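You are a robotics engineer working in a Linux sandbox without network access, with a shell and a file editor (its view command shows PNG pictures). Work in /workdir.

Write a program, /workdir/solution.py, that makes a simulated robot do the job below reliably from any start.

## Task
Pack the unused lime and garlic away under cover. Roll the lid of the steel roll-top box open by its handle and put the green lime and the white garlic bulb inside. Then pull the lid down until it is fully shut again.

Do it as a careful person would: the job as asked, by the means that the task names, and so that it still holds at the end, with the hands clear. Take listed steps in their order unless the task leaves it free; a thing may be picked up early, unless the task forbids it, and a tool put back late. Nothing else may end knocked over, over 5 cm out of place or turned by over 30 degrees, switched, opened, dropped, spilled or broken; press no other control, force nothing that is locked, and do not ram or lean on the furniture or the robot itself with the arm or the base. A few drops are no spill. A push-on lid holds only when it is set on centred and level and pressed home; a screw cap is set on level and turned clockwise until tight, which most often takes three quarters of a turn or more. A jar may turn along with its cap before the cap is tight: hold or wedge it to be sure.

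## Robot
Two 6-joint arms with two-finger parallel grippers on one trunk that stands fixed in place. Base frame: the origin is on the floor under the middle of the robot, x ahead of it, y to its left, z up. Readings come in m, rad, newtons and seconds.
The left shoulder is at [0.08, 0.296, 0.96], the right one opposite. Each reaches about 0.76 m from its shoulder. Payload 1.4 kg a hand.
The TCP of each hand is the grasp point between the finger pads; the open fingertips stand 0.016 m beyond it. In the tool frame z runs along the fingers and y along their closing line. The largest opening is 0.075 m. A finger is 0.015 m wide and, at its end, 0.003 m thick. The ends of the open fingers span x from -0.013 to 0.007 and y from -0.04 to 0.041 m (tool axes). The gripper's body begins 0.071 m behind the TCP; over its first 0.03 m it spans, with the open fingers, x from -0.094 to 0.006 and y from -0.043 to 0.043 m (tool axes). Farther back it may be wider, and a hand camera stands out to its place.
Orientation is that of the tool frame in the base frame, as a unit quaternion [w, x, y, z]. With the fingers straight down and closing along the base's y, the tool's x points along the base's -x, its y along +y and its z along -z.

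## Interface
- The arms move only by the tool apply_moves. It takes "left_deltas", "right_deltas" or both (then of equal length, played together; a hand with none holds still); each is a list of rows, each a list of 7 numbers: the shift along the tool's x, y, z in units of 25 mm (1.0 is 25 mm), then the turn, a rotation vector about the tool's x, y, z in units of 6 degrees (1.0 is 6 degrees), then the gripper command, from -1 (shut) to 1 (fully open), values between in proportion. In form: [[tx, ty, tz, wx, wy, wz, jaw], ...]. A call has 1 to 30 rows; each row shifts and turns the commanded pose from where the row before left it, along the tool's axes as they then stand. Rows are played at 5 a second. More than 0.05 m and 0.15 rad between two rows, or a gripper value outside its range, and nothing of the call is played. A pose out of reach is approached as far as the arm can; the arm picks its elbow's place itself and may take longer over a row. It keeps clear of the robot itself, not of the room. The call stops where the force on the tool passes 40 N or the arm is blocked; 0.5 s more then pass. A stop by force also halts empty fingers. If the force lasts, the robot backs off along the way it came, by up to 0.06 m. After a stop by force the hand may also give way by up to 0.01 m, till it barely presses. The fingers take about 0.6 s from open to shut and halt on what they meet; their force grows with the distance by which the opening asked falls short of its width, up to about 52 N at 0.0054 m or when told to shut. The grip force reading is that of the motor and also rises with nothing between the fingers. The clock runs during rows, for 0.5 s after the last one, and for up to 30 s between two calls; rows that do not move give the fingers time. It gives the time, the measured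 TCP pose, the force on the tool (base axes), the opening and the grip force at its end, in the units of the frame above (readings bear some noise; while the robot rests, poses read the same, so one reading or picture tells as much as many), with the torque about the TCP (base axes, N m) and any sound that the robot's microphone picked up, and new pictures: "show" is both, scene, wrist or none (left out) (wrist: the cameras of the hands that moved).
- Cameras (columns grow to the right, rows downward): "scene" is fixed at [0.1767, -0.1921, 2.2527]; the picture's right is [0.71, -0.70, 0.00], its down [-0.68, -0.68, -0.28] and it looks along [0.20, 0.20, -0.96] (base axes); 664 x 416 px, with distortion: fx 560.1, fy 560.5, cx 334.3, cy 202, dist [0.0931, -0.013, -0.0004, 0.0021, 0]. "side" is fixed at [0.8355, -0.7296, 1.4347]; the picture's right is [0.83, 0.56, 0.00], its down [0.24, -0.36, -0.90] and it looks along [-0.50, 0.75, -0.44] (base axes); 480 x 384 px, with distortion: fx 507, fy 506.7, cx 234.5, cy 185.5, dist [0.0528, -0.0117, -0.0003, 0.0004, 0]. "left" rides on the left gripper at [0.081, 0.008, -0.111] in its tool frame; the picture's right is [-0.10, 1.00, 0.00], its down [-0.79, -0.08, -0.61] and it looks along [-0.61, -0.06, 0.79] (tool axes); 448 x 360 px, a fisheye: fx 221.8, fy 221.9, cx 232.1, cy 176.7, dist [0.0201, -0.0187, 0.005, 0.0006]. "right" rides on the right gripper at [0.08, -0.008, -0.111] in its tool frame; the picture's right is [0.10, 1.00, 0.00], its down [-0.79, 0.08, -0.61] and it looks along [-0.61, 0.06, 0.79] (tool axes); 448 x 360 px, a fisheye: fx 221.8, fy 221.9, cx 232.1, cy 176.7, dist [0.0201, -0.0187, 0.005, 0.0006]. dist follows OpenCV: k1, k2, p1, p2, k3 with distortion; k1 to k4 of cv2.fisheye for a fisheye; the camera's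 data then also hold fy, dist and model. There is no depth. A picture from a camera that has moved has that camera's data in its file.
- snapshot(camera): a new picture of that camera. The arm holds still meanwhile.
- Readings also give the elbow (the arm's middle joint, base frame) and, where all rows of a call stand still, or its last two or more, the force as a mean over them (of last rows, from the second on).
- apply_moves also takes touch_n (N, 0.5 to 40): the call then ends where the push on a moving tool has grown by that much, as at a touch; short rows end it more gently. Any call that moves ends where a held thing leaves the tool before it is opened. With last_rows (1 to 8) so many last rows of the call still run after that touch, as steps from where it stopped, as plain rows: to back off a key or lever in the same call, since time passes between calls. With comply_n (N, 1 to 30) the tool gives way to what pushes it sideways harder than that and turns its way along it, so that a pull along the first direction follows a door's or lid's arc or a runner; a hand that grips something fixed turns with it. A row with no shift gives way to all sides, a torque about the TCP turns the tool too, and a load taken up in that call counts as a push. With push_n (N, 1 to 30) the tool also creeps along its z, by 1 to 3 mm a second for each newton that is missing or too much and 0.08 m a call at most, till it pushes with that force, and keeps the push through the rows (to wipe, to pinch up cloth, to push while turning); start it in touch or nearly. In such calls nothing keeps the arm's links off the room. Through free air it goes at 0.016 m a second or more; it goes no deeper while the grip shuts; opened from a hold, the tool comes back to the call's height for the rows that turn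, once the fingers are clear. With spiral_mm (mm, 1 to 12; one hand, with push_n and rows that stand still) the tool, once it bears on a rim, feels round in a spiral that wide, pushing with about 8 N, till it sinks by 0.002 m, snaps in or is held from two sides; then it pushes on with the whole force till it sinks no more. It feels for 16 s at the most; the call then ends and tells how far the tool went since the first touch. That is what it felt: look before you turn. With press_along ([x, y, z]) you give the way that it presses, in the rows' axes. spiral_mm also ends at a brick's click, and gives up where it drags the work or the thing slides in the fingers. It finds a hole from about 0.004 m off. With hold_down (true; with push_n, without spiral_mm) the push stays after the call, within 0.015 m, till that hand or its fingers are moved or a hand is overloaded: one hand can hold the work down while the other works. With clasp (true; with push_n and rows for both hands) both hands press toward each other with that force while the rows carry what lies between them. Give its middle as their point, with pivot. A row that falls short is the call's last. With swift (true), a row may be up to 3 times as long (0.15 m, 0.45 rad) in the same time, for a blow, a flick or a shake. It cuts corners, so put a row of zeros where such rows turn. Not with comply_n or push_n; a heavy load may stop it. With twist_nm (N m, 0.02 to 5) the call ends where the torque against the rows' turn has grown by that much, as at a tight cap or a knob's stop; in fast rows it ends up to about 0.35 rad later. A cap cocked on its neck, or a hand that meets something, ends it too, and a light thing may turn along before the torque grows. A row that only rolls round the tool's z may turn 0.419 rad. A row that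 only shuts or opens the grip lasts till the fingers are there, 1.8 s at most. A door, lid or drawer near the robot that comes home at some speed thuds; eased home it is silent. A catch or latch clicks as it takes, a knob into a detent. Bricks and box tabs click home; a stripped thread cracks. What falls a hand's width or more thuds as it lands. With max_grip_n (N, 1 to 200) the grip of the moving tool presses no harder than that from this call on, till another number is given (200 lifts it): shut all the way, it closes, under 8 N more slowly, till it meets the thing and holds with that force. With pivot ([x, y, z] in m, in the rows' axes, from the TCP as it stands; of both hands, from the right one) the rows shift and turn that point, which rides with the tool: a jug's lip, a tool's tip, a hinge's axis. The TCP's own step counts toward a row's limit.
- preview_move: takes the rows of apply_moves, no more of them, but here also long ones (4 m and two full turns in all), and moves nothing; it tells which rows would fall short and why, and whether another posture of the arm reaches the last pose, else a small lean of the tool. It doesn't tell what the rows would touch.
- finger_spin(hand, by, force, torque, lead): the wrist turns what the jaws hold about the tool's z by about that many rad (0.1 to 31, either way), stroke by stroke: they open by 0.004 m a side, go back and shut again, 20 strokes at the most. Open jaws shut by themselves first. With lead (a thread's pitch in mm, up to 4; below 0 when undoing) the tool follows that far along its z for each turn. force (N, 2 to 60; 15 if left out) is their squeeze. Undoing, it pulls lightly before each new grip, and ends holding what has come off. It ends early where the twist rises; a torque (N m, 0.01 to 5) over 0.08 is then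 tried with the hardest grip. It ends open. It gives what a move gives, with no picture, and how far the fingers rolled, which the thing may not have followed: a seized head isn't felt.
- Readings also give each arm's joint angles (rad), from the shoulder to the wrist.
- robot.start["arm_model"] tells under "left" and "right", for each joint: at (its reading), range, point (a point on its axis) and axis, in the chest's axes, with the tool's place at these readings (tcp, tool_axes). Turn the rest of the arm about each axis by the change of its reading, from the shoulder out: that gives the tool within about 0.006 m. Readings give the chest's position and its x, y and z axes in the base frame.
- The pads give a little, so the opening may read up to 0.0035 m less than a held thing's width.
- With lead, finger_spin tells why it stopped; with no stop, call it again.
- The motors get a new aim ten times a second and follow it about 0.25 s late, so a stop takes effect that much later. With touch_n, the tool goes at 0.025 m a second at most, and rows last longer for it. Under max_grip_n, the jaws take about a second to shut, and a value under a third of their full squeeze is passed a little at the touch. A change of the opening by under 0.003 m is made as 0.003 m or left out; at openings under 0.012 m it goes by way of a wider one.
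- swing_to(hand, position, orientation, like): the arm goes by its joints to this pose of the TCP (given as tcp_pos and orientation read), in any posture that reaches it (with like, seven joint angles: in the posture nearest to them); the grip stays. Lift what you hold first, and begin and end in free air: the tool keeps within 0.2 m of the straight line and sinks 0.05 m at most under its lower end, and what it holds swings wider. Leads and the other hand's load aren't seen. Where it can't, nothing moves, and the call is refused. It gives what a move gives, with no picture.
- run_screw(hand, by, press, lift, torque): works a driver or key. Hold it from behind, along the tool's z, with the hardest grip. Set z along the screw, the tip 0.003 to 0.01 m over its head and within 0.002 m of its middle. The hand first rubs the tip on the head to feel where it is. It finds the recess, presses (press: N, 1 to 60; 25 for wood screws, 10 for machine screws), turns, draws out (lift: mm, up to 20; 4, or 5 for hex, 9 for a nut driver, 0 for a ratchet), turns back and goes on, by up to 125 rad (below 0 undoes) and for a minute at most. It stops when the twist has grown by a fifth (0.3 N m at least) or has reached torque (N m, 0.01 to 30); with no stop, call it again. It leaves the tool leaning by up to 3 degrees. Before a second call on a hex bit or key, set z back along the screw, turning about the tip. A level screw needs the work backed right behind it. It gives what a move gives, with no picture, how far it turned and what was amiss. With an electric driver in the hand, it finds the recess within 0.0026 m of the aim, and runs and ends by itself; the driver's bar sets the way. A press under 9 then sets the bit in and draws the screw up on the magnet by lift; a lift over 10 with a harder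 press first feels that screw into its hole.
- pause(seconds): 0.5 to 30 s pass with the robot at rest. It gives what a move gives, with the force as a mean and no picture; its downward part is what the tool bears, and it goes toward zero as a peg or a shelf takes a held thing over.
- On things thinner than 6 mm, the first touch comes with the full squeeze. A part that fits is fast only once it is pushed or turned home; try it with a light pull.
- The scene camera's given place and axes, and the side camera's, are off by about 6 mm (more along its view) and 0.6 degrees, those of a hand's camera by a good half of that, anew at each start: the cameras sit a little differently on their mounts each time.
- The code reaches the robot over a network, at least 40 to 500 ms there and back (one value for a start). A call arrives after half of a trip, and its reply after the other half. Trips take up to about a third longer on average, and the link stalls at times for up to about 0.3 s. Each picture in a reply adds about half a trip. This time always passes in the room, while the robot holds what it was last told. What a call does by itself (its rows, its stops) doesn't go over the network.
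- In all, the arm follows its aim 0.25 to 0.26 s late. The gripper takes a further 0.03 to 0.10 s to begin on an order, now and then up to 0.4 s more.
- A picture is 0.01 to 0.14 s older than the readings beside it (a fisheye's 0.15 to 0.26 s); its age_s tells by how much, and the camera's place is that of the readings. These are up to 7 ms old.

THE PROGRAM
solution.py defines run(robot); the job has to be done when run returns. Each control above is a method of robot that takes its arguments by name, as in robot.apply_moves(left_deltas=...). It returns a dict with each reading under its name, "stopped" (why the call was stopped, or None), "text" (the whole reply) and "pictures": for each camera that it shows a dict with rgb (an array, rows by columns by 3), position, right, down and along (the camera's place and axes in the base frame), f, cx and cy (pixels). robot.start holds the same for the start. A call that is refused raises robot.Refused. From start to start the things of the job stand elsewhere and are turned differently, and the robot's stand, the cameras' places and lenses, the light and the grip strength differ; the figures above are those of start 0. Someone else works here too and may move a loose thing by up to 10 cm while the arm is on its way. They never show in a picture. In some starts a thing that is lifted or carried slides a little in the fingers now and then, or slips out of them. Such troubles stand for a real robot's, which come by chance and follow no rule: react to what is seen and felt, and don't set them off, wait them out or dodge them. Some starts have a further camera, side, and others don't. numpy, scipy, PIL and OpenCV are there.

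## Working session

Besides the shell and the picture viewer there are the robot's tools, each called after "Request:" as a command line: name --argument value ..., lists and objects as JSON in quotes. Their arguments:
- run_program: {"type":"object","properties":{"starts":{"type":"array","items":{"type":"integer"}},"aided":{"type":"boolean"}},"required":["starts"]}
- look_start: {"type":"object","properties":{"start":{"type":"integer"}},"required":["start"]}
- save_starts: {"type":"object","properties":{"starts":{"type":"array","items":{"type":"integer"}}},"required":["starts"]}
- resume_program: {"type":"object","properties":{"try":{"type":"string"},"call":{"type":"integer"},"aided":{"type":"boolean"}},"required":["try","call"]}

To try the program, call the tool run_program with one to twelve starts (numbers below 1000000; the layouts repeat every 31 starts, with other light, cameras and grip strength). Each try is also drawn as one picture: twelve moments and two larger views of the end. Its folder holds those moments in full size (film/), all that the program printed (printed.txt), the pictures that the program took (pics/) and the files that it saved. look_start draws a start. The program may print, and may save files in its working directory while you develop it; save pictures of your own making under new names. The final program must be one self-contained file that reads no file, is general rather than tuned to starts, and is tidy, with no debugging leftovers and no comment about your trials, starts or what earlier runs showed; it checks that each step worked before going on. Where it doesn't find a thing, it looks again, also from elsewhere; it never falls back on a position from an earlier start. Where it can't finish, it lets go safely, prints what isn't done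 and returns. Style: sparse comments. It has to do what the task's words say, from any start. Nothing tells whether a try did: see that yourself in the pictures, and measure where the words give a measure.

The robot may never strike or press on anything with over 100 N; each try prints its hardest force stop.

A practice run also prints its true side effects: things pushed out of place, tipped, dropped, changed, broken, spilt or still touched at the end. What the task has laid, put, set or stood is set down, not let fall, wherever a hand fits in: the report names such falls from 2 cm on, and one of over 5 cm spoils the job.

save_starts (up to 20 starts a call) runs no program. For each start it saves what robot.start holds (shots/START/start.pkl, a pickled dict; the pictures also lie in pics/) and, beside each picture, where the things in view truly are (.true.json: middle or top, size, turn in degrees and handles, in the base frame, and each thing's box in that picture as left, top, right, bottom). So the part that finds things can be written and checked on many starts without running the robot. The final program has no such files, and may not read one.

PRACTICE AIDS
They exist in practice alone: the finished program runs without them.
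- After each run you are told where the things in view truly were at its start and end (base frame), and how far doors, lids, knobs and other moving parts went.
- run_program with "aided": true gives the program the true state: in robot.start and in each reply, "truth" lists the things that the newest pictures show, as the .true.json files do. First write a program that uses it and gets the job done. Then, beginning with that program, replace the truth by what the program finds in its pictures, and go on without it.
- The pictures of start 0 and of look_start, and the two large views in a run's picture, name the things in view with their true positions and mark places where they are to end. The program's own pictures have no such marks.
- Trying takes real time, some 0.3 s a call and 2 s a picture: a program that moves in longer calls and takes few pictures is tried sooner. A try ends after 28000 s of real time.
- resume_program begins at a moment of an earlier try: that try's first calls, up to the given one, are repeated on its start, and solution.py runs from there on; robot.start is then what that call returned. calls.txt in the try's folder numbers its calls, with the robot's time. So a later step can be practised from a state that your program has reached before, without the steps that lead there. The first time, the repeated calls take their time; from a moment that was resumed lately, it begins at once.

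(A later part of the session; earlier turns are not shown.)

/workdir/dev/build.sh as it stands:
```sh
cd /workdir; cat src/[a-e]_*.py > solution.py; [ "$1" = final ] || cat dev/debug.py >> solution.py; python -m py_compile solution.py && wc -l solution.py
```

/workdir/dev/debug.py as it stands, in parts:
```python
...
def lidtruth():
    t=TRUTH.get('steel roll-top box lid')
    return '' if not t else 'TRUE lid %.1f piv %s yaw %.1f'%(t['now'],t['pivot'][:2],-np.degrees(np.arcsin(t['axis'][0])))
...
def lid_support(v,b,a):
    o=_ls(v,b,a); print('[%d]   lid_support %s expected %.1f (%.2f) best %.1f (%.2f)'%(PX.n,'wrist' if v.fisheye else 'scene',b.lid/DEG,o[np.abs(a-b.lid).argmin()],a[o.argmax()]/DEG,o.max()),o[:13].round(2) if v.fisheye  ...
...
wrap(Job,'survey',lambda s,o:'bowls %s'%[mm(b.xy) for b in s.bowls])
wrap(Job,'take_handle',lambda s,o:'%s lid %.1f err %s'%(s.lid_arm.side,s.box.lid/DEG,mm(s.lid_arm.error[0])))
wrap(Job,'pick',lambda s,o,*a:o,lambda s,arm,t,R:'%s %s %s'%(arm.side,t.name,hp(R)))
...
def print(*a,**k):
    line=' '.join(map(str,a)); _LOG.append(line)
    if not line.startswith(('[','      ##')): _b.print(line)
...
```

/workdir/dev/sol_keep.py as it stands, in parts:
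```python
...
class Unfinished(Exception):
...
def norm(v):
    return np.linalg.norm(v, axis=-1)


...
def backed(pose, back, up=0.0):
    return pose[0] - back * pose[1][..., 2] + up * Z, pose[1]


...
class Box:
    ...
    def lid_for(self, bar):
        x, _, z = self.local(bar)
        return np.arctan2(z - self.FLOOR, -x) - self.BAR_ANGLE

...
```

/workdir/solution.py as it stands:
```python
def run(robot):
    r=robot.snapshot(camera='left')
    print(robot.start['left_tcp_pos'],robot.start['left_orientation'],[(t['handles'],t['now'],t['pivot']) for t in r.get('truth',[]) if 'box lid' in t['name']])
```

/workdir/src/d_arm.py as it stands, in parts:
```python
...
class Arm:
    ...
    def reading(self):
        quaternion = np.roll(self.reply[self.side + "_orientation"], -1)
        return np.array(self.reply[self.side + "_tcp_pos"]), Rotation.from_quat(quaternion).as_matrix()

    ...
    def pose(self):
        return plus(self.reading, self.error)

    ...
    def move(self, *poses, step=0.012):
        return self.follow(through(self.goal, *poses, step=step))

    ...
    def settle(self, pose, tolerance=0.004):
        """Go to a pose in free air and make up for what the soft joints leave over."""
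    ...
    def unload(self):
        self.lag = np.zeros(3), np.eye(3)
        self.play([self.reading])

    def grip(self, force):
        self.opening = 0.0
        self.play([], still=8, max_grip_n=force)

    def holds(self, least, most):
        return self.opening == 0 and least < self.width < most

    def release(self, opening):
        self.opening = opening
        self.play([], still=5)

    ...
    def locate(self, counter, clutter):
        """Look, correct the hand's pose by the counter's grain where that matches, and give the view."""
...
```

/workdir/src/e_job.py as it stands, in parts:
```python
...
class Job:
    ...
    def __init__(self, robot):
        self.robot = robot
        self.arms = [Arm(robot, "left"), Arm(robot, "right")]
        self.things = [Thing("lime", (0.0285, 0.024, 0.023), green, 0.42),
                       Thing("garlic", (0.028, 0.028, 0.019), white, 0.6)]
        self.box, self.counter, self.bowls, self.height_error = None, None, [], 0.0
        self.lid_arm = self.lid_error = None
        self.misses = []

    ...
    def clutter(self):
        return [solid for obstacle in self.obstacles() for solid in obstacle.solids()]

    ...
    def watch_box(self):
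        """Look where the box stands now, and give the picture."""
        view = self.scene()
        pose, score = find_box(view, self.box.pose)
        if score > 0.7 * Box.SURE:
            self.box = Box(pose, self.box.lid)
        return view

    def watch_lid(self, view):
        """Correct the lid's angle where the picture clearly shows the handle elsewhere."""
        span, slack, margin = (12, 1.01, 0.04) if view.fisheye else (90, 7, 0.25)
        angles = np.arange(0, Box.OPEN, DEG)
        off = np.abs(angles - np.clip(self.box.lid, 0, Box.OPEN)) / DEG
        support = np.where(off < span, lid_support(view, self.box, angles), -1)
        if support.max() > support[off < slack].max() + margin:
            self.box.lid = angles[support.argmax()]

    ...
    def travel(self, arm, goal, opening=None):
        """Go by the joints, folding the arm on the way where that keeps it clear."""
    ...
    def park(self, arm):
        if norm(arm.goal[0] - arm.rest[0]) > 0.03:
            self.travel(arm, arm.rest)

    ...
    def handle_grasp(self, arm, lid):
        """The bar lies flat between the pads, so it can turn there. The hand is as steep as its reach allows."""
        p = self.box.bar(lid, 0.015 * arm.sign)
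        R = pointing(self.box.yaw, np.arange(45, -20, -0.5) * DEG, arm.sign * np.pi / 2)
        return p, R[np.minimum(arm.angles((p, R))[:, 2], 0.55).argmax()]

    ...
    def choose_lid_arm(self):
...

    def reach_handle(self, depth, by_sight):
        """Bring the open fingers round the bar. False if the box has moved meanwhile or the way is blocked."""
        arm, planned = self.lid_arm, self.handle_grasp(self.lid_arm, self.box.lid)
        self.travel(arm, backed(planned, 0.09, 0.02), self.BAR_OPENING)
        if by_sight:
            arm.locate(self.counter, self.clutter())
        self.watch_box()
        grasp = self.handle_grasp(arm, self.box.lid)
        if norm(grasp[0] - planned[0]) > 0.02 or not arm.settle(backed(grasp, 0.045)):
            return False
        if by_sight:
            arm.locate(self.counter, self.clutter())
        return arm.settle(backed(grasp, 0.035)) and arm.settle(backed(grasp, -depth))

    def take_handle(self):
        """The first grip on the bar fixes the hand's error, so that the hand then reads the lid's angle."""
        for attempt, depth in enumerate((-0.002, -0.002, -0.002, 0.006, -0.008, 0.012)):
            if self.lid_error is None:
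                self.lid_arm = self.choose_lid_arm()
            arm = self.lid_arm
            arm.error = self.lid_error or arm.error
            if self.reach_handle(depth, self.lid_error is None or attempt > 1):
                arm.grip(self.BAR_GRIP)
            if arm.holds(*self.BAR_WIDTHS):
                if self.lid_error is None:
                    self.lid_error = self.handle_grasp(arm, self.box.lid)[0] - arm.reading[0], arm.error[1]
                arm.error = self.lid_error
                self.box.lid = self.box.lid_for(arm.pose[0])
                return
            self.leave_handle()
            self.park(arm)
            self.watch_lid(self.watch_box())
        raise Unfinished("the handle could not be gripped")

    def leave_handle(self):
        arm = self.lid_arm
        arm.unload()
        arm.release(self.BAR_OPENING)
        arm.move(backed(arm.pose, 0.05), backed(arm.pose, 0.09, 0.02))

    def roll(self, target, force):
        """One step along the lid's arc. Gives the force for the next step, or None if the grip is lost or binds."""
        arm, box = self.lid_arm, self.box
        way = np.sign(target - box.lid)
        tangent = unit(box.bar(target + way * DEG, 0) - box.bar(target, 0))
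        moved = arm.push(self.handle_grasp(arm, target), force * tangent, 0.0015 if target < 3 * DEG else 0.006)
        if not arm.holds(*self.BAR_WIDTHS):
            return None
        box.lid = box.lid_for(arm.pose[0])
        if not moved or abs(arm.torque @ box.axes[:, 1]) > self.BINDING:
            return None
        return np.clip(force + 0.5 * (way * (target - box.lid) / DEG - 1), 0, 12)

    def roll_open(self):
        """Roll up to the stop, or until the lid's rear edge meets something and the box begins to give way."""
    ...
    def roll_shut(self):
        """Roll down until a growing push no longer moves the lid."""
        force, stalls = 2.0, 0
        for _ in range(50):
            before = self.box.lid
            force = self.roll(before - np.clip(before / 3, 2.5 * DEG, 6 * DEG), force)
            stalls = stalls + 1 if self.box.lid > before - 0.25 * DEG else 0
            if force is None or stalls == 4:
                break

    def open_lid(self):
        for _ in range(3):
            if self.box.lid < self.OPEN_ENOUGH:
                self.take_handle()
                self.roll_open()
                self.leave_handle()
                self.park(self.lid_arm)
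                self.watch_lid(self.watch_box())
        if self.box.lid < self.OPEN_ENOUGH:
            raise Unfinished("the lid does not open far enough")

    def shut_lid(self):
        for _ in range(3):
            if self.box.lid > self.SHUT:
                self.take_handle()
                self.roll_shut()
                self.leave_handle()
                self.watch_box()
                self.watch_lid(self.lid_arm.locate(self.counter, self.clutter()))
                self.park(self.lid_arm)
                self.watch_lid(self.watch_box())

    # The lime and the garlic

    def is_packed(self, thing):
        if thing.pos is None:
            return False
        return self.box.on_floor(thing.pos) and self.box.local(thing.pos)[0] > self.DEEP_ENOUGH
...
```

```bash
cd /workdir; python - <<'EOF'
import re
p='src/e_job.py'; s=open(p).read()
def rep(a,b):
    global s
    assert s.count(a)==1,(s.count(a),a)
    s=s.replace(a,b)
rep("""        self.lid_arm = self.lid_error = None
""","""        self.lid_arm, self.lid_error, self.lid_felt = None, None, True
""")
rep('''        """Correct the lid's angle where the picture clearly shows the handle elsewhere."""
        span, slack, margin = (12, 1.01, 0.04) if view.fisheye else (90, 7, 0.25)
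        angles = np.arange(0, Box.OPEN, DEG)
        off = np.abs(angles - np.clip(self.box.lid, 0, Box.OPEN)) / DEG
        support = np.where(off < span, lid_support(view, self.box, angles), -1)
''','''        """Correct the lid's angle by its handle. An angle that the hand felt outweighs a vague scene picture."""
        slack, margin = (7, 0.25) if self.lid_felt and not view.fisheye else (1.01, 0.04)
        angles = np.arange(0, Box.OPEN, DEG)
        off = np.abs(angles - np.clip(self.box.lid, 0, Box.OPEN)) / DEG
        support = lid_support(view, self.box, angles) - (off > 12) * (1.0 if view.fisheye else 0.08)
''')
rep('''    def reach_handle(self, depth, by_sight):
        """Bring the open fingers round the bar. False if the box has moved meanwhile or the way is blocked."""
        arm, planned = self.lid_arm, self.handle_grasp(self.lid_arm, self.box.lid)
        self.travel(arm, backed(planned, 0.09, 0.02), self.BAR_OPENING)
        if by_sight:
            arm.locate(self.counter, self.clutter())
        self.watch_box()
        grasp = self.handle_grasp(arm, self.box.lid)
        if norm(grasp[0] - planned[0]) > 0.02 or not arm.settle(backed(grasp, 0.045)):
            return False
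        if by_sight:
            arm.locate(self.counter, self.clutter())
        return arm.settle(backed(grasp, 0.035)) and arm.settle(backed(grasp, -depth))

    def take_handle(self):
        """The first grip on the bar fixes the hand's error, so that the hand then reads the lid's angle."""
        for attempt, depth in enumerate((-0.002, -0.002, -0.002, 0.006, -0.008, 0.012)):
            if self.lid_error is None:
                self.lid_arm = self.choose_lid_arm()
            arm = self.lid_arm
            arm.error = self.lid_error or arm.error
            if self.reach_handle(depth, self.lid_error is None or attempt > 1):
                arm.grip(self.BAR_GRIP)
            if arm.holds(*self.BAR_WIDTHS):
                if self.lid_error is None:
                    self.lid_error = self.handle_grasp(arm, self.box.lid)[0] - arm.reading[0], arm.error[1]
                arm.error = self.lid_error
                self.box.lid = self.box.lid_for(arm.pose[0])
                return
            self.leave_handle()
            self.park(arm)
            self.watch_lid(self.watch_box())
        raise Unfinished("the handle could not be gripped")

    def leave_handle(self):
        arm = self.lid_arm
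        arm.unload()
        arm.release(self.BAR_OPENING)
        arm.move(backed(arm.pose, 0.05), backed(arm.pose, 0.09, 0.02))
''','''    def sight_handle(self):
        """The grasp on the bar, checked with the hand's camera unless the hand knows the bar by feel."""
        if self.lid_error is None or not self.lid_felt:
            view = self.lid_arm.locate(self.counter, self.clutter())
            if not self.lid_felt:
                self.watch_lid(view)
        return self.handle_grasp(self.lid_arm, self.box.lid)

    def reach_handle(self, depth):
        """Bring the open fingers round the bar. False if the box has moved meanwhile or the way is blocked."""
        arm, planned = self.lid_arm, self.handle_grasp(self.lid_arm, self.box.lid)
        self.travel(arm, backed(planned, 0.09, 0.02), self.BAR_OPENING)
        self.watch_box()
        if norm(self.handle_grasp(arm, self.box.lid)[0] - planned[0]) > 0.02:
            return False
        if not arm.settle(backed(self.sight_handle(), 0.045)):
            return False
        grasp = self.sight_handle()
        return arm.settle(backed(grasp, 0.035)) and arm.settle(backed(grasp, -depth))

    def take_handle(self, depth):
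        """The first grip on the bar fixes the hand's error, so that the hand then reads the lid's angle."""
        for deeper in (0, 0, 0, 0.007, -0.007, 0.012):
            if self.lid_error is None:
                self.lid_arm = self.choose_lid_arm()
            arm = self.lid_arm
            arm.error = self.lid_error or arm.error
            if self.reach_handle(depth + deeper):
                arm.grip(self.BAR_GRIP)
            if arm.holds(*self.BAR_WIDTHS):
                if self.lid_error is None:
                    self.lid_error = self.handle_grasp(arm, self.box.lid)[0] - arm.reading[0], arm.error[1]
                arm.error = self.lid_error
                self.box.lid = self.box.lid_for(arm.pose[0])
                return
            self.leave_handle()
            self.park(arm)
            self.watch_lid(self.watch_box())
        raise Unfinished("the handle could not be gripped")

    def leave_handle(self):
        arm = self.lid_arm
        self.lid_felt = self.lid_error is None or arm.holds(*self.BAR_WIDTHS)
        arm.unload()
        arm.release(self.BAR_OPENING)
        arm.move(backed(arm.pose, 0.05), backed(arm.pose, 0.09, 0.02))
''')
rep('''        if not arm.holds(*self.BAR_WIDTHS):
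            return None
        box.lid = box.lid_for(arm.pose[0])
        if not moved or abs(arm.torque @ box.axes[:, 1]) > self.BINDING:
            return None
''','''        box.lid = box.lid_for(arm.pose[0])
        if not (moved and arm.holds(*self.BAR_WIDTHS)) or abs(arm.torque @ box.axes[:, 1]) > self.BINDING:
            return None
''')
rep('''        """Roll down until a growing push no longer moves the lid."""
        force, stalls = 2.0, 0
        for _ in range(50):
            before = self.box.lid
            force = self.roll(before - np.clip(before / 3, 2.5 * DEG, 6 * DEG), force)
            stalls = stalls + 1 if self.box.lid > before - 0.25 * DEG else 0
            if force is None or stalls == 4:
                break

    def open_lid(self):
        for _ in range(3):
            if self.box.lid < self.OPEN_ENOUGH:
                self.take_handle()
                self.roll_open()
                self.leave_handle()
                self.park(self.lid_arm)
                self.watch_lid(self.watch_box())
        if self.box.lid < self.OPEN_ENOUGH:
            raise Unfinished("the lid does not open far enough")

    def shut_lid(self):
        for _ in range(3):
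            if self.box.lid > self.SHUT:
                self.take_handle()
                self.roll_shut()
                self.leave_handle()
                self.watch_box()
                self.watch_lid(self.lid_arm.locate(self.counter, self.clutter()))
                self.park(self.lid_arm)
                self.watch_lid(self.watch_box())
''','''        """Roll down until a growing push no longer moves the lid."""
        force, stalls = 2.0, 0
        for _ in range(50):
            before = self.box.lid
            force = self.roll(before - np.clip(before / 3, 2.5 * DEG, 6 * DEG), force)
            stalls = stalls + 1 if self.box.lid > before - 0.25 * DEG else 0
            if force is None or stalls == 4:
                break

    def lid_is(self, low, high):
        return self.lid_felt and low < self.box.lid < high

    def open_lid(self):
        for _ in range(6):
            self.take_handle(0.0)
            self.roll_open()
            self.leave_handle()
            self.park(self.lid_arm)
            self.watch_lid(self.watch_box())
            if self.lid_felt and self.box.lid > self.OPEN_ENOUGH:
                return
        if self.box.lid < self.OPEN_ENOUGH:
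            raise Unfinished("the lid does not open far enough")

    def shut_lid(self):
        for _ in range(6):
            self.take_handle(-0.002)
            self.roll_shut()
            self.leave_handle()
            self.watch_box()
            self.watch_lid(self.lid_arm.locate(self.counter, self.clutter()))
            self.park(self.lid_arm)
            self.watch_lid(self.watch_box())
            if self.lid_felt and self.box.lid < self.SHUT:
                return
''')
rep('''    def lid_is(self, low, high):
        return self.lid_felt and low < self.box.lid < high

''','')
open(p,'w').write(s)

p='dev/debug.py'; s=open(p).read()
s+='''
FAULT=''
_rs=np.random.RandomState(5)
if 'bar' in FAULT:
    _roll=Job.roll; _cnt=[0,0]
    def roll(s,t,f):
        o=_roll(s,t,f); _cnt[0]+=1
        if not _cnt[1]: _cnt[1]=2+int(abs(s.box.origin[1])*1e4)%4
        if o is not None and _cnt[0]>=_cnt[1] and s.box.lid>2*DEG:
            _cnt[0]=0; _cnt[1]=_rs.randint(4,7)
            arm=s.lid_arm; arm.unload(); arm.release(0.02); arm.move(backed(arm.pose,0.03)); arm.grip(30)
            d=_rs.choice([-6,-4,4,6]); print('[ FAULT bar lost at %.1f, belief off by %d'%(s.box.lid/DEG,d),lidtruth()); s.box.lid+=d*DEG
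            return None
        return o
    Job.roll=roll
'''
open(p,'w').write(s)
EOF
sh dev/build.sh; sed -i "s/^FAULT=''/FAULT='bar'/" solution.py
```

```text
1244 solution.py
```

Request:
run_program --starts '[54,100,101,102]' --aided true

```text
start 54: the program ran to its end; ended at 33 s after 15 calls; force stops 0; side effects: bread bin lid is still touched; picture: runs/018_start54/film.png
truly, at the start (base frame, m): steel roll-top box lid middle [0.565, 0.045, 1.026], turned to -0.0 degrees (shut 0.0, open 78.0); lime middle [0.382, 0.189, 0.933], turned 162.0 degrees; garlic bulb middle [0.428, -0.048, 0.936], turned -81.0 degrees; prep bowl middle [0.475, -0.27, 0.944], turned 90.0 degrees; teaspoon middle [0.595, -0.25, 0.917], turned 94.0 degrees; chopping board leaf middle [0.468, -0.569, 0.919], turned to -0.0 degrees (shut 180.0, open 0.0); top utensil unit drawer middle [0.591, -0.448, 0.779], slid to 0.0 (shut 0.0, open 0.47); left pantry cupboard door middle [0.395, 0.373, 0.51], turned to 0.0 degrees (shut 0.0, open 108.0); kitchen roll middle [0.65, 0.47, 1.025], turned 90.0 degrees; second utensil unit drawer middle [0.591, -0.448, 0.635], slid to 0.0 (shut 0.0, open 0.47)
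truly, at the end (base frame, m): steel roll-top box lid middle [0.565, 0.045, 1.026], turned to -0.0 degrees (shut 0.0, open 78.0); lime middle [0.382, 0.189, 0.933], turned 162.0 degrees; garlic bulb middle [0.428, -0.048, 0.936], turned -81.0 degrees; steel roll-top box middle [0.631, 0.045, 1.002], turned -90.0 degrees; chopping board leaf middle [0.468, -0.569, 0.919], turned to -0.0 degrees (shut 180.0, open 0.0); prep bowl middle [0.475, -0.27, 0.944], turned 90.0 degrees; teaspoon middle [0.595, -0.25, 0.917], turned 94.0 degrees; pomegranate middle [0.815, 0.233, 0.955], turned 160.0 degrees; folding chopping board middle [0.644, -0.567, 0.919], turned 90.0 degrees; top utensil unit drawer middle [0.591, -0.448, 0.779], slid to 0.0 (shut 0.0, open 0.47); kitchen roll middle [0.65, 0.47, 1.025], turned 90.0 degrees
truly, parts that move: steel roll-top box lid turns from 0 (shut) to 78 (open) degrees: -0 at the start, -0 to -0 on the way, -0 at the end; chopping board leaf turns from 180 (shut) to 0 (open) degrees: -0 at the start, -0 to -0 on the way, -0 at the end; top utensil unit drawer slides from 0 (shut) to 470 (open) mm: 0 at the start, 0 to 0 on the way, 0 at the end; left pantry cupboard door turns from 0 (shut) to 108 (open) degrees: 0 at the start, 0 to 0 on the way, 0 at the end; second utensil unit drawer slides from 0 (shut) to 470 (open) mm: 0 at the start, 0 to 0 on the way, 0 at the end
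Traceback (most recent call last):
  File "solution.py", line 1192, in run
    try: _run(PX)
         ~~~~^^^^
  File "solution.py", line 1122, in run
    job.work()
    ~~~~~~~~^^
  File "solution.py", line 1096, in work
    self.open_lid()
    ~~~~~~~~~~~~~^^
  File "solution.py", line 939, in open_lid
    self.take_handle(0.0)
    ~~~~~~~~~~~~~~~~^^^^^
  File "solution.py", line 1159, in g
    if after: print('[%d %.0fs]  '%(PX.n,PX.t),name,after(self,o,*a))
                                                    ~~~~~^^^^^^^^^^^
TypeError: <lambda>() takes 2 positional arguments but 3 were given

END calls 15 time 32.7

start 100: the program ran to its end; ended at 32 s after 14 calls; force stops 0; side effects: bread bin lid is still touched; picture: runs/018_start100/film.png
truly, at the start (base frame, m): steel roll-top box lid middle [0.565, -0.072, 1.026], turned to -0.0 degrees (shut 0.0, open 78.0); lime middle [0.413, 0.192, 0.933], turned -178.0 degrees; garlic bulb middle [0.399, -0.199, 0.936], turned 38.0 degrees; prep bowl middle [0.475, -0.37, 0.944], turned 90.0 degrees; teaspoon middle [0.595, -0.35, 0.917], turned 94.0 degrees; chopping board leaf middle [0.468, -0.669, 0.919], turned to -0.0 degrees (shut 180.0, open 0.0); top utensil unit drawer middle [0.591, -0.548, 0.779], slid to 0.0 (shut 0.0, open 0.47); kitchen roll middle [0.65, 0.37, 1.025], turned 90.0 degrees; left pantry cupboard door middle [0.395, 0.273, 0.51], turned to 0.0 degrees (shut 0.0, open 108.0); second utensil unit drawer middle [0.591, -0.548, 0.635], slid to 0.0 (shut 0.0, open 0.47)
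truly, at the end (base frame, m): steel roll-top box lid middle [0.565, -0.072, 1.026], turned to -0.0 degrees (shut 0.0, open 78.0); lime middle [0.413, 0.192, 0.933], turned -178.0 degrees; garlic bulb middle [0.399, -0.199, 0.936], turned 38.0 degrees; steel roll-top box middle [0.631, -0.072, 1.002], turned -90.0 degrees; teaspoon middle [0.595, -0.35, 0.917], turned 94.0 degrees; prep bowl middle [0.475, -0.37, 0.944], turned 90.0 degrees; pomegranate middle [0.815, 0.116, 0.955], turned 160.0 degrees; kitchen roll middle [0.65, 0.37, 1.025], turned 90.0 degrees
truly, parts that move: steel roll-top box lid turns from 0 (shut) to 78 (open) degrees: -0 at the start, -0 to -0 on the way, -0 at the end; chopping board leaf turns from 180 (shut) to 0 (open) degrees: -0 at the start, -0 to -0 on the way, -0 at the end; top utensil unit drawer slides from 0 (shut) to 470 (open) mm: 0 at the start, 0 to 0 on the way, 0 at the end; left pantry cupboard door turns from 0 (shut) to 108 (open) degrees: 0 at the start, 0 to 0 on the way, 0 at the end; second utensil unit drawer slides from 0 (shut) to 470 (open) mm: 0 at the start, 0 to 0 on the way, 0 at the end
Traceback (most recent call last):
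  File "solution.py", line 1192, in run
    try: _run(PX)
         ~~~~^^^^
  File "solution.py", line 1122, in run
    job.work()
    ~~~~~~~~^^
  File "solution.py", line 1096, in work
    self.open_lid()
    ~~~~~~~~~~~~~^^
  File "solution.py", line 939, in open_lid
    self.take_handle(0.0)
    ~~~~~~~~~~~~~~~~^^^^^
  File "solution.py", line 1159, in g
    if after: print('[%d %.0fs]  '%(PX.n,PX.t),name,after(self,o,*a))
                                                    ~~~~~^^^^^^^^^^^
TypeError: <lambda>() takes 2 positional arguments but 3 were given

END calls 14 time 32.0

start 101: the program ran to its end; ended at 29 s after 13 calls; force stops 0; side effects: bread bin lid is still touched; picture: runs/018_start101/film.png
truly, at the start (base frame, m): steel roll-top box lid middle [0.565, -0.074, 1.026], turned to -0.0 degrees (shut 0.0, open 78.0); lime middle [0.459, 0.209, 0.933], turned 81.0 degrees; garlic bulb middle [0.405, -0.175, 0.936], turned -125.0 degrees; prep bowl middle [0.475, -0.37, 0.944], turned 90.0 degrees; teaspoon middle [0.595, -0.35, 0.917], turned 94.0 degrees; chopping board leaf middle [0.468, -0.669, 0.919], turned to -0.0 degrees (shut 180.0, open 0.0); top utensil unit drawer middle [0.591, -0.548, 0.779], slid to 0.0 (shut 0.0, open 0.47); left pantry cupboard door middle [0.395, 0.273, 0.51], turned to 0.0 degrees (shut 0.0, open 108.0); kitchen roll middle [0.65, 0.37, 1.025], turned 90.0 degrees; second utensil unit drawer middle [0.591, -0.548, 0.635], slid to 0.0 (shut 0.0, open 0.47)
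truly, at the end (base frame, m): steel roll-top box lid middle [0.565, -0.074, 1.026], turned to -0.0 degrees (shut 0.0, open 78.0); lime middle [0.459, 0.209, 0.933], turned 81.0 degrees; garlic bulb middle [0.405, -0.175, 0.936], turned -125.0 degrees; steel roll-top box middle [0.631, -0.074, 1.002], turned -90.0 degrees; teaspoon middle [0.595, -0.35, 0.917], turned 94.0 degrees; prep bowl middle [0.475, -0.37, 0.944], turned 90.0 degrees; pomegranate middle [0.815, 0.114, 0.955], turned 160.0 degrees; kitchen roll middle [0.65, 0.37, 1.025], turned 90.0 degrees
truly, parts that move: steel roll-top box lid turns from 0 (shut) to 78 (open) degrees: -0 at the start, -0 to -0 on the way, -0 at the end; chopping board leaf turns from 180 (shut) to 0 (open) degrees: -0 at the start, -0 to -0 on the way, -0 at the end; top utensil unit drawer slides from 0 (shut) to 470 (open) mm: 0 at the start, 0 to 0 on the way, 0 at the end; left pantry cupboard door turns from 0 (shut) to 108 (open) degrees: 0 at the start, 0 to 0 on the way, 0 at the end; second utensil unit drawer slides from 0 (shut) to 470 (open) mm: 0 at the start, 0 to 0 on the way, 0 at the end
Traceback (most recent call last):
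  File "solution.py", line 1192, in run
    try: _run(PX)
         ~~~~^^^^
  File "solution.py", line 1122, in run
    job.work()
    ~~~~~~~~^^
  File "solution.py", line 1096, in work
    self.open_lid()
    ~~~~~~~~~~~~~^^
  File "solution.py", line 939, in open_lid
    self.take_handle(0.0)
    ~~~~~~~~~~~~~~~~^^^^^
  File "solution.py", line 1159, in g
    if after: print('[%d %.0fs]  '%(PX.n,PX.t),name,after(self,o,*a))
                                                    ~~~~~^^^^^^^^^^^
TypeError: <lambda>() takes 2 positional arguments but 3 were given

END calls 13 time 29.1

start 102: the program ran to its end; ended at 37 s after 15 calls; force stops 0; side effects: bread bin lid is still touched; picture: runs/018_start102/film.png
truly, at the start (base frame, m): steel roll-top box lid middle [0.565, -0.057, 1.026], turned to -0.0 degrees (shut 0.0, open 78.0); lime middle [0.494, 0.175, 0.933], turned 90.0 degrees; garlic bulb middle [0.387, -0.191, 0.936], turned 24.0 degrees; prep bowl middle [0.475, -0.37, 0.944], turned 90.0 degrees; teaspoon middle [0.595, -0.35, 0.917], turned 94.0 degrees; chopping board leaf middle [0.468, -0.669, 0.919], turned to -0.0 degrees (shut 180.0, open 0.0); top utensil unit drawer middle [0.591, -0.548, 0.779], slid to 0.0 (shut 0.0, open 0.47); left pantry cupboard door middle [0.395, 0.273, 0.51], turned to 0.0 degrees (shut 0.0, open 108.0); kitchen roll middle [0.65, 0.37, 1.025], turned 90.0 degrees; second utensil unit drawer middle [0.591, -0.548, 0.635], slid to 0.0 (shut 0.0, open 0.47)
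truly, at the end (base frame, m): steel roll-top box lid middle [0.565, -0.057, 1.026], turned to -0.0 degrees (shut 0.0, open 78.0); lime middle [0.494, 0.175, 0.933], turned 90.0 degrees; garlic bulb middle [0.387, -0.191, 0.936], turned 24.0 degrees; steel roll-top box middle [0.631, -0.057, 1.002], turned -90.0 degrees; teaspoon middle [0.595, -0.35, 0.917], turned 94.0 degrees; prep bowl middle [0.475, -0.37, 0.944], turned 90.0 degrees; pomegranate middle [0.815, 0.131, 0.955], turned 160.0 degrees; kitchen roll middle [0.65, 0.37, 1.025], turned 90.0 degrees
truly, parts that move: steel roll-top box lid turns from 0 (shut) to 78 (open) degrees: -0 at the start, -0 to -0 on the way, -0 at the end; chopping board leaf turns from 180 (shut) to 0 (open) degrees: -0 at the start, -0 to -0 on the way, -0 at the end; top utensil unit drawer slides from 0 (shut) to 470 (open) mm: 0 at the start, 0 to 0 on the way, 0 at the end; left pantry cupboard door turns from 0 (shut) to 108 (open) degrees: 0 at the start, 0 to 0 on the way, 0 at the end; second utensil unit drawer slides from 0 (shut) to 470 (open) mm: 0 at the start, 0 to 0 on the way, 0 at the end
Traceback (most recent call last):
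  File "solution.py", line 1192, in run
    try: _run(PX)
         ~~~~^^^^
  File "solution.py", line 1122, in run
    job.work()
    ~~~~~~~~^^
  File "solution.py", line 1096, in work
    self.open_lid()
    ~~~~~~~~~~~~~^^
  File "solution.py", line 939, in open_lid
    self.take_handle(0.0)
    ~~~~~~~~~~~~~~~~^^^^^
  File "solution.py", line 1159, in g
    if after: print('[%d %.0fs]  '%(PX.n,PX.t),name,after(self,o,*a))
                                                    ~~~~~^^^^^^^^^^^
TypeError: <lambda>() takes 2 positional arguments but 3 were given

END calls 15 time 36.8
```

```bash
cd /workdir; sed -i "s/wrap(Job,'take_handle',lambda s,o:/wrap(Job,'take_handle',lambda s,o,*a:/; s/mm(s.lid_arm.error\[0\])))$/mm(s.lid_arm.error[0]))+' '+lidtruth())/" dev/debug.py; grep -n take_handle dev/debug.py; sh dev/build.sh; sed -i "s/^FAULT=''/FAULT='bar'/" solution.py
```

```text
56:wrap(Job,'take_handle',lambda s,o,*a:'%s lid %.1f err %s'%(s.lid_arm.side,s.box.lid/DEG,mm(s.lid_arm.error[0]))+' '+lidtruth())
1244 solution.py
```

Request:
run_program --starts '[54,100,101,102]' --aided true

```text
start 54: the program ran to its end; ended at 614 s after 320 calls; force stops 0; side effects: none; picture: runs/019_start54/film.png
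truly, at the start (base frame, m): steel roll-top box lid middle [0.565, 0.045, 1.026], turned to -0.0 degrees (shut 0.0, open 78.0); lime middle [0.382, 0.189, 0.933], turned 162.0 degrees; garlic bulb middle [0.428, -0.048, 0.936], turned -81.0 degrees; prep bowl middle [0.475, -0.27, 0.944], turned 90.0 degrees; teaspoon middle [0.595, -0.25, 0.917], turned 94.0 degrees; chopping board leaf middle [0.468, -0.569, 0.919], turned to -0.0 degrees (shut 180.0, open 0.0); top utensil unit drawer middle [0.591, -0.448, 0.779], slid to 0.0 (shut 0.0, open 0.47); left pantry cupboard door middle [0.395, 0.373, 0.51], turned to 0.0 degrees (shut 0.0, open 108.0); kitchen roll middle [0.65, 0.47, 1.025], turned 90.0 degrees; second utensil unit drawer middle [0.591, -0.448, 0.635], slid to 0.0 (shut 0.0, open 0.47)
truly, at the end (base frame, m): steel roll-top box lid middle [0.571, 0.046, 1.026], turned to -0.0 degrees (shut 0.0, open 78.0); lime middle [0.613, 0.118, 0.943], turned 170.0 degrees; garlic bulb middle [0.612, -0.029, 0.946], turned -50.0 degrees; chopping board leaf middle [0.468, -0.569, 0.919], turned to -0.0 degrees (shut 180.0, open 0.0); prep bowl middle [0.475, -0.27, 0.944], turned 90.0 degrees; kitchen roll middle [0.65, 0.47, 1.025], turned 90.0 degrees; folding chopping board middle [0.644, -0.567, 0.919], turned 90.0 degrees; top utensil unit drawer middle [0.591, -0.448, 0.779], slid to 0.0 (shut 0.0, open 0.47); teaspoon middle [0.595, -0.25, 0.917], turned 94.0 degrees
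truly, parts that move: steel roll-top box lid turns from 0 (shut) to 78 (open) degrees: -0 at the start, -0 to 73.4 on the way, -0 at the end; chopping board leaf turns from 180 (shut) to 0 (open) degrees: -0 at the start, -0 to -0 on the way, -0 at the end; top utensil unit drawer slides from 0 (shut) to 470 (open) mm: 0 at the start, 0 to 0 on the way, 0 at the end; left pantry cupboard door turns from 0 (shut) to 108 (open) degrees: 0 at the start, 0 to 0 on the way, 0 at the end; second utensil unit drawer slides from 0 (shut) to 470 (open) mm: 0 at the start, 0 to 0 on the way, 0 at the end; right pantry cupboard door turns from 0 (shut) to 108 (open) degrees: 0 at the start, 0 to 0 on the way, 0 at the end
The lime and the garlic are in the box and its lid is shut.
END calls 320 time 613.7

start 100: the program ran to its end; ended at 571 s after 267 calls; force stops 0; side effects: none; picture: runs/019_start100/film.png
truly, at the start (base frame, m): steel roll-top box lid middle [0.565, -0.072, 1.026], turned to -0.0 degrees (shut 0.0, open 78.0); lime middle [0.413, 0.192, 0.933], turned -178.0 degrees; garlic bulb middle [0.399, -0.199, 0.936], turned 38.0 degrees; prep bowl middle [0.475, -0.37, 0.944], turned 90.0 degrees; teaspoon middle [0.595, -0.35, 0.917], turned 94.0 degrees; chopping board leaf middle [0.468, -0.669, 0.919], turned to -0.0 degrees (shut 180.0, open 0.0); top utensil unit drawer middle [0.591, -0.548, 0.779], slid to 0.0 (shut 0.0, open 0.47); kitchen roll middle [0.65, 0.37, 1.025], turned 90.0 degrees; left pantry cupboard door middle [0.395, 0.273, 0.51], turned to 0.0 degrees (shut 0.0, open 108.0); second utensil unit drawer middle [0.591, -0.548, 0.635], slid to 0.0 (shut 0.0, open 0.47)
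truly, at the end (base frame, m): steel roll-top box lid middle [0.569, -0.071, 1.026], turned to -0.0 degrees (shut 0.0, open 78.0); lime middle [0.596, 0.0, 0.943], turned -164.0 degrees; bread bin top [0.645, -0.072, 0.92], turned -91.0 degrees; garlic bulb middle [0.596, -0.141, 0.946], turned 19.0 degrees; prep bowl middle [0.475, -0.37, 0.944], turned 90.0 degrees; chopping board leaf middle [0.468, -0.669, 0.919], turned to -0.0 degrees (shut 180.0, open 0.0); teaspoon middle [0.595, -0.35, 0.917], turned 94.0 degrees; kitchen roll middle [0.65, 0.37, 1.025], turned 90.0 degrees; top utensil unit drawer middle [0.591, -0.548, 0.779], slid to 0.0 (shut 0.0, open 0.47)
truly, parts that move: steel roll-top box lid turns from 0 (shut) to 78 (open) degrees: -0 at the start, -0 to 63.5 on the way, -0 at the end; chopping board leaf turns from 180 (shut) to 0 (open) degrees: -0 at the start, -0 to -0 on the way, -0 at the end; top utensil unit drawer slides from 0 (shut) to 470 (open) mm: 0 at the start, 0 to 0 on the way, 0 at the end; left pantry cupboard door turns from 0 (shut) to 108 (open) degrees: 0 at the start, 0 to 0 on the way, 0 at the end; second utensil unit drawer slides from 0 (shut) to 470 (open) mm: 0 at the start, 0 to 0 on the way, 0 at the end; right pantry cupboard door turns from 0 (shut) to 108 (open) degrees: 0 at the start, 0 to 0 on the way, 0 at the end
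The lime and the garlic are in the box and its lid is shut.
END calls 267 time 570.8

start 101: the program ran to its end; ended at 390 s after 200 calls; force stops 0; side effects: none; picture: runs/019_start101/film.png
truly, at the start (base frame, m): steel roll-top box lid middle [0.565, -0.074, 1.026], turned to -0.0 degrees (shut 0.0, open 78.0); lime middle [0.459, 0.209, 0.933], turned 81.0 degrees; garlic bulb middle [0.405, -0.175, 0.936], turned -125.0 degrees; prep bowl middle [0.475, -0.37, 0.944], turned 90.0 degrees; teaspoon middle [0.595, -0.35, 0.917], turned 94.0 degrees; chopping board leaf middle [0.468, -0.669, 0.919], turned to -0.0 degrees (shut 180.0, open 0.0); top utensil unit drawer middle [0.591, -0.548, 0.779], slid to 0.0 (shut 0.0, open 0.47); left pantry cupboard door middle [0.395, 0.273, 0.51], turned to 0.0 degrees (shut 0.0, open 108.0); kitchen roll middle [0.65, 0.37, 1.025], turned 90.0 degrees; second utensil unit drawer middle [0.591, -0.548, 0.635], slid to 0.0 (shut 0.0, open 0.47)
truly, at the end (base frame, m): steel roll-top box lid middle [0.565, -0.074, 1.026], turned to -0.0 degrees (shut 0.0, open 78.0); lime middle [0.567, 0.002, 0.943], turned 98.0 degrees; bread bin top [0.64, -0.074, 0.92], turned -90.0 degrees; garlic bulb middle [0.579, -0.142, 0.946], turned -144.0 degrees; prep bowl middle [0.475, -0.37, 0.944], turned 90.0 degrees; chopping board leaf middle [0.468, -0.669, 0.919], turned to -0.0 degrees (shut 180.0, open 0.0); teaspoon middle [0.595, -0.35, 0.917], turned 94.0 degrees; kitchen roll middle [0.65, 0.37, 1.025], turned 90.0 degrees; top utensil unit drawer middle [0.591, -0.548, 0.779], slid to 0.0 (shut 0.0, open 0.47)
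truly, parts that move: steel roll-top box lid turns from 0 (shut) to 78 (open) degrees: -0 at the start, -0 to 59.4 on the way, -0 at the end; chopping board leaf turns from 180 (shut) to 0 (open) degrees: -0 at the start, -0 to -0 on the way, -0 at the end; top utensil unit drawer slides from 0 (shut) to 470 (open) mm: 0 at the start, 0 to 0 on the way, 0 at the end; left pantry cupboard door turns from 0 (shut) to 108 (open) degrees: 0 at the start, 0 to 0 on the way, 0 at the end; second utensil unit drawer slides from 0 (shut) to 470 (open) mm: 0 at the start, 0 to 0 on the way, 0 at the end; right pantry cupboard door turns from 0 (shut) to 108 (open) degrees: 0 at the start, 0 to 0 on the way, 0 at the end
The lime and the garlic are in the box and its lid is shut.
END calls 200 time 390.0

start 102: the program ran to its end; ended at 287 s after 115 calls; force stops 0; side effects: none; picture: runs/019_start102/film.png
truly, at the start (base frame, m): steel roll-top box lid middle [0.565, -0.057, 1.026], turned to -0.0 degrees (shut 0.0, open 78.0); lime middle [0.494, 0.175, 0.933], turned 90.0 degrees; garlic bulb middle [0.387, -0.191, 0.936], turned 24.0 degrees; prep bowl middle [0.475, -0.37, 0.944], turned 90.0 degrees; teaspoon middle [0.595, -0.35, 0.917], turned 94.0 degrees; chopping board leaf middle [0.468, -0.669, 0.919], turned to -0.0 degrees (shut 180.0, open 0.0); top utensil unit drawer middle [0.591, -0.548, 0.779], slid to 0.0 (shut 0.0, open 0.47); left pantry cupboard door middle [0.395, 0.273, 0.51], turned to 0.0 degrees (shut 0.0, open 108.0); kitchen roll middle [0.65, 0.37, 1.025], turned 90.0 degrees; second utensil unit drawer middle [0.591, -0.548, 0.635], slid to 0.0 (shut 0.0, open 0.47)
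truly, at the end (base frame, m): steel roll-top box lid middle [0.609, -0.057, 1.058], turned to 20.7 degrees (shut 0.0, open 78.0); lime middle [0.494, 0.175, 0.933], turned 90.0 degrees; bread bin top [0.64, -0.057, 0.92], turned -90.0 degrees; garlic bulb middle [0.387, -0.191, 0.936], turned 24.0 degrees; prep bowl middle [0.475, -0.37, 0.944], turned 90.0 degrees; chopping board leaf middle [0.468, -0.669, 0.919], turned to -0.0 degrees (shut 180.0, open 0.0); teaspoon middle [0.595, -0.35, 0.917], turned 94.0 degrees; kitchen roll middle [0.65, 0.37, 1.025], turned 90.0 degrees; top utensil unit drawer middle [0.591, -0.548, 0.779], slid to 0.0 (shut 0.0, open 0.47)
truly, parts that move: steel roll-top box lid turns from 0 (shut) to 78 (open) degrees: -0 at the start, -0 to 20.9 on the way, 20.7 at the end; chopping board leaf turns from 180 (shut) to 0 (open) degrees: -0 at the start, -0 to -0 on the way, -0 at the end; top utensil unit drawer slides from 0 (shut) to 470 (open) mm: 0 at the start, 0 to 0 on the way, 0 at the end; left pantry cupboard door turns from 0 (shut) to 108 (open) degrees: 0 at the start, 0 to 0 on the way, 0 at the end; second utensil unit drawer slides from 0 (shut) to 470 (open) mm: 0 at the start, 0 to 0 on the way, 0 at the end
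Stopped: the handle could not be gripped.
Not done: the lime is not in the box; the garlic is not in the box; the lid is not shut.
END calls 115 time 286.4
```

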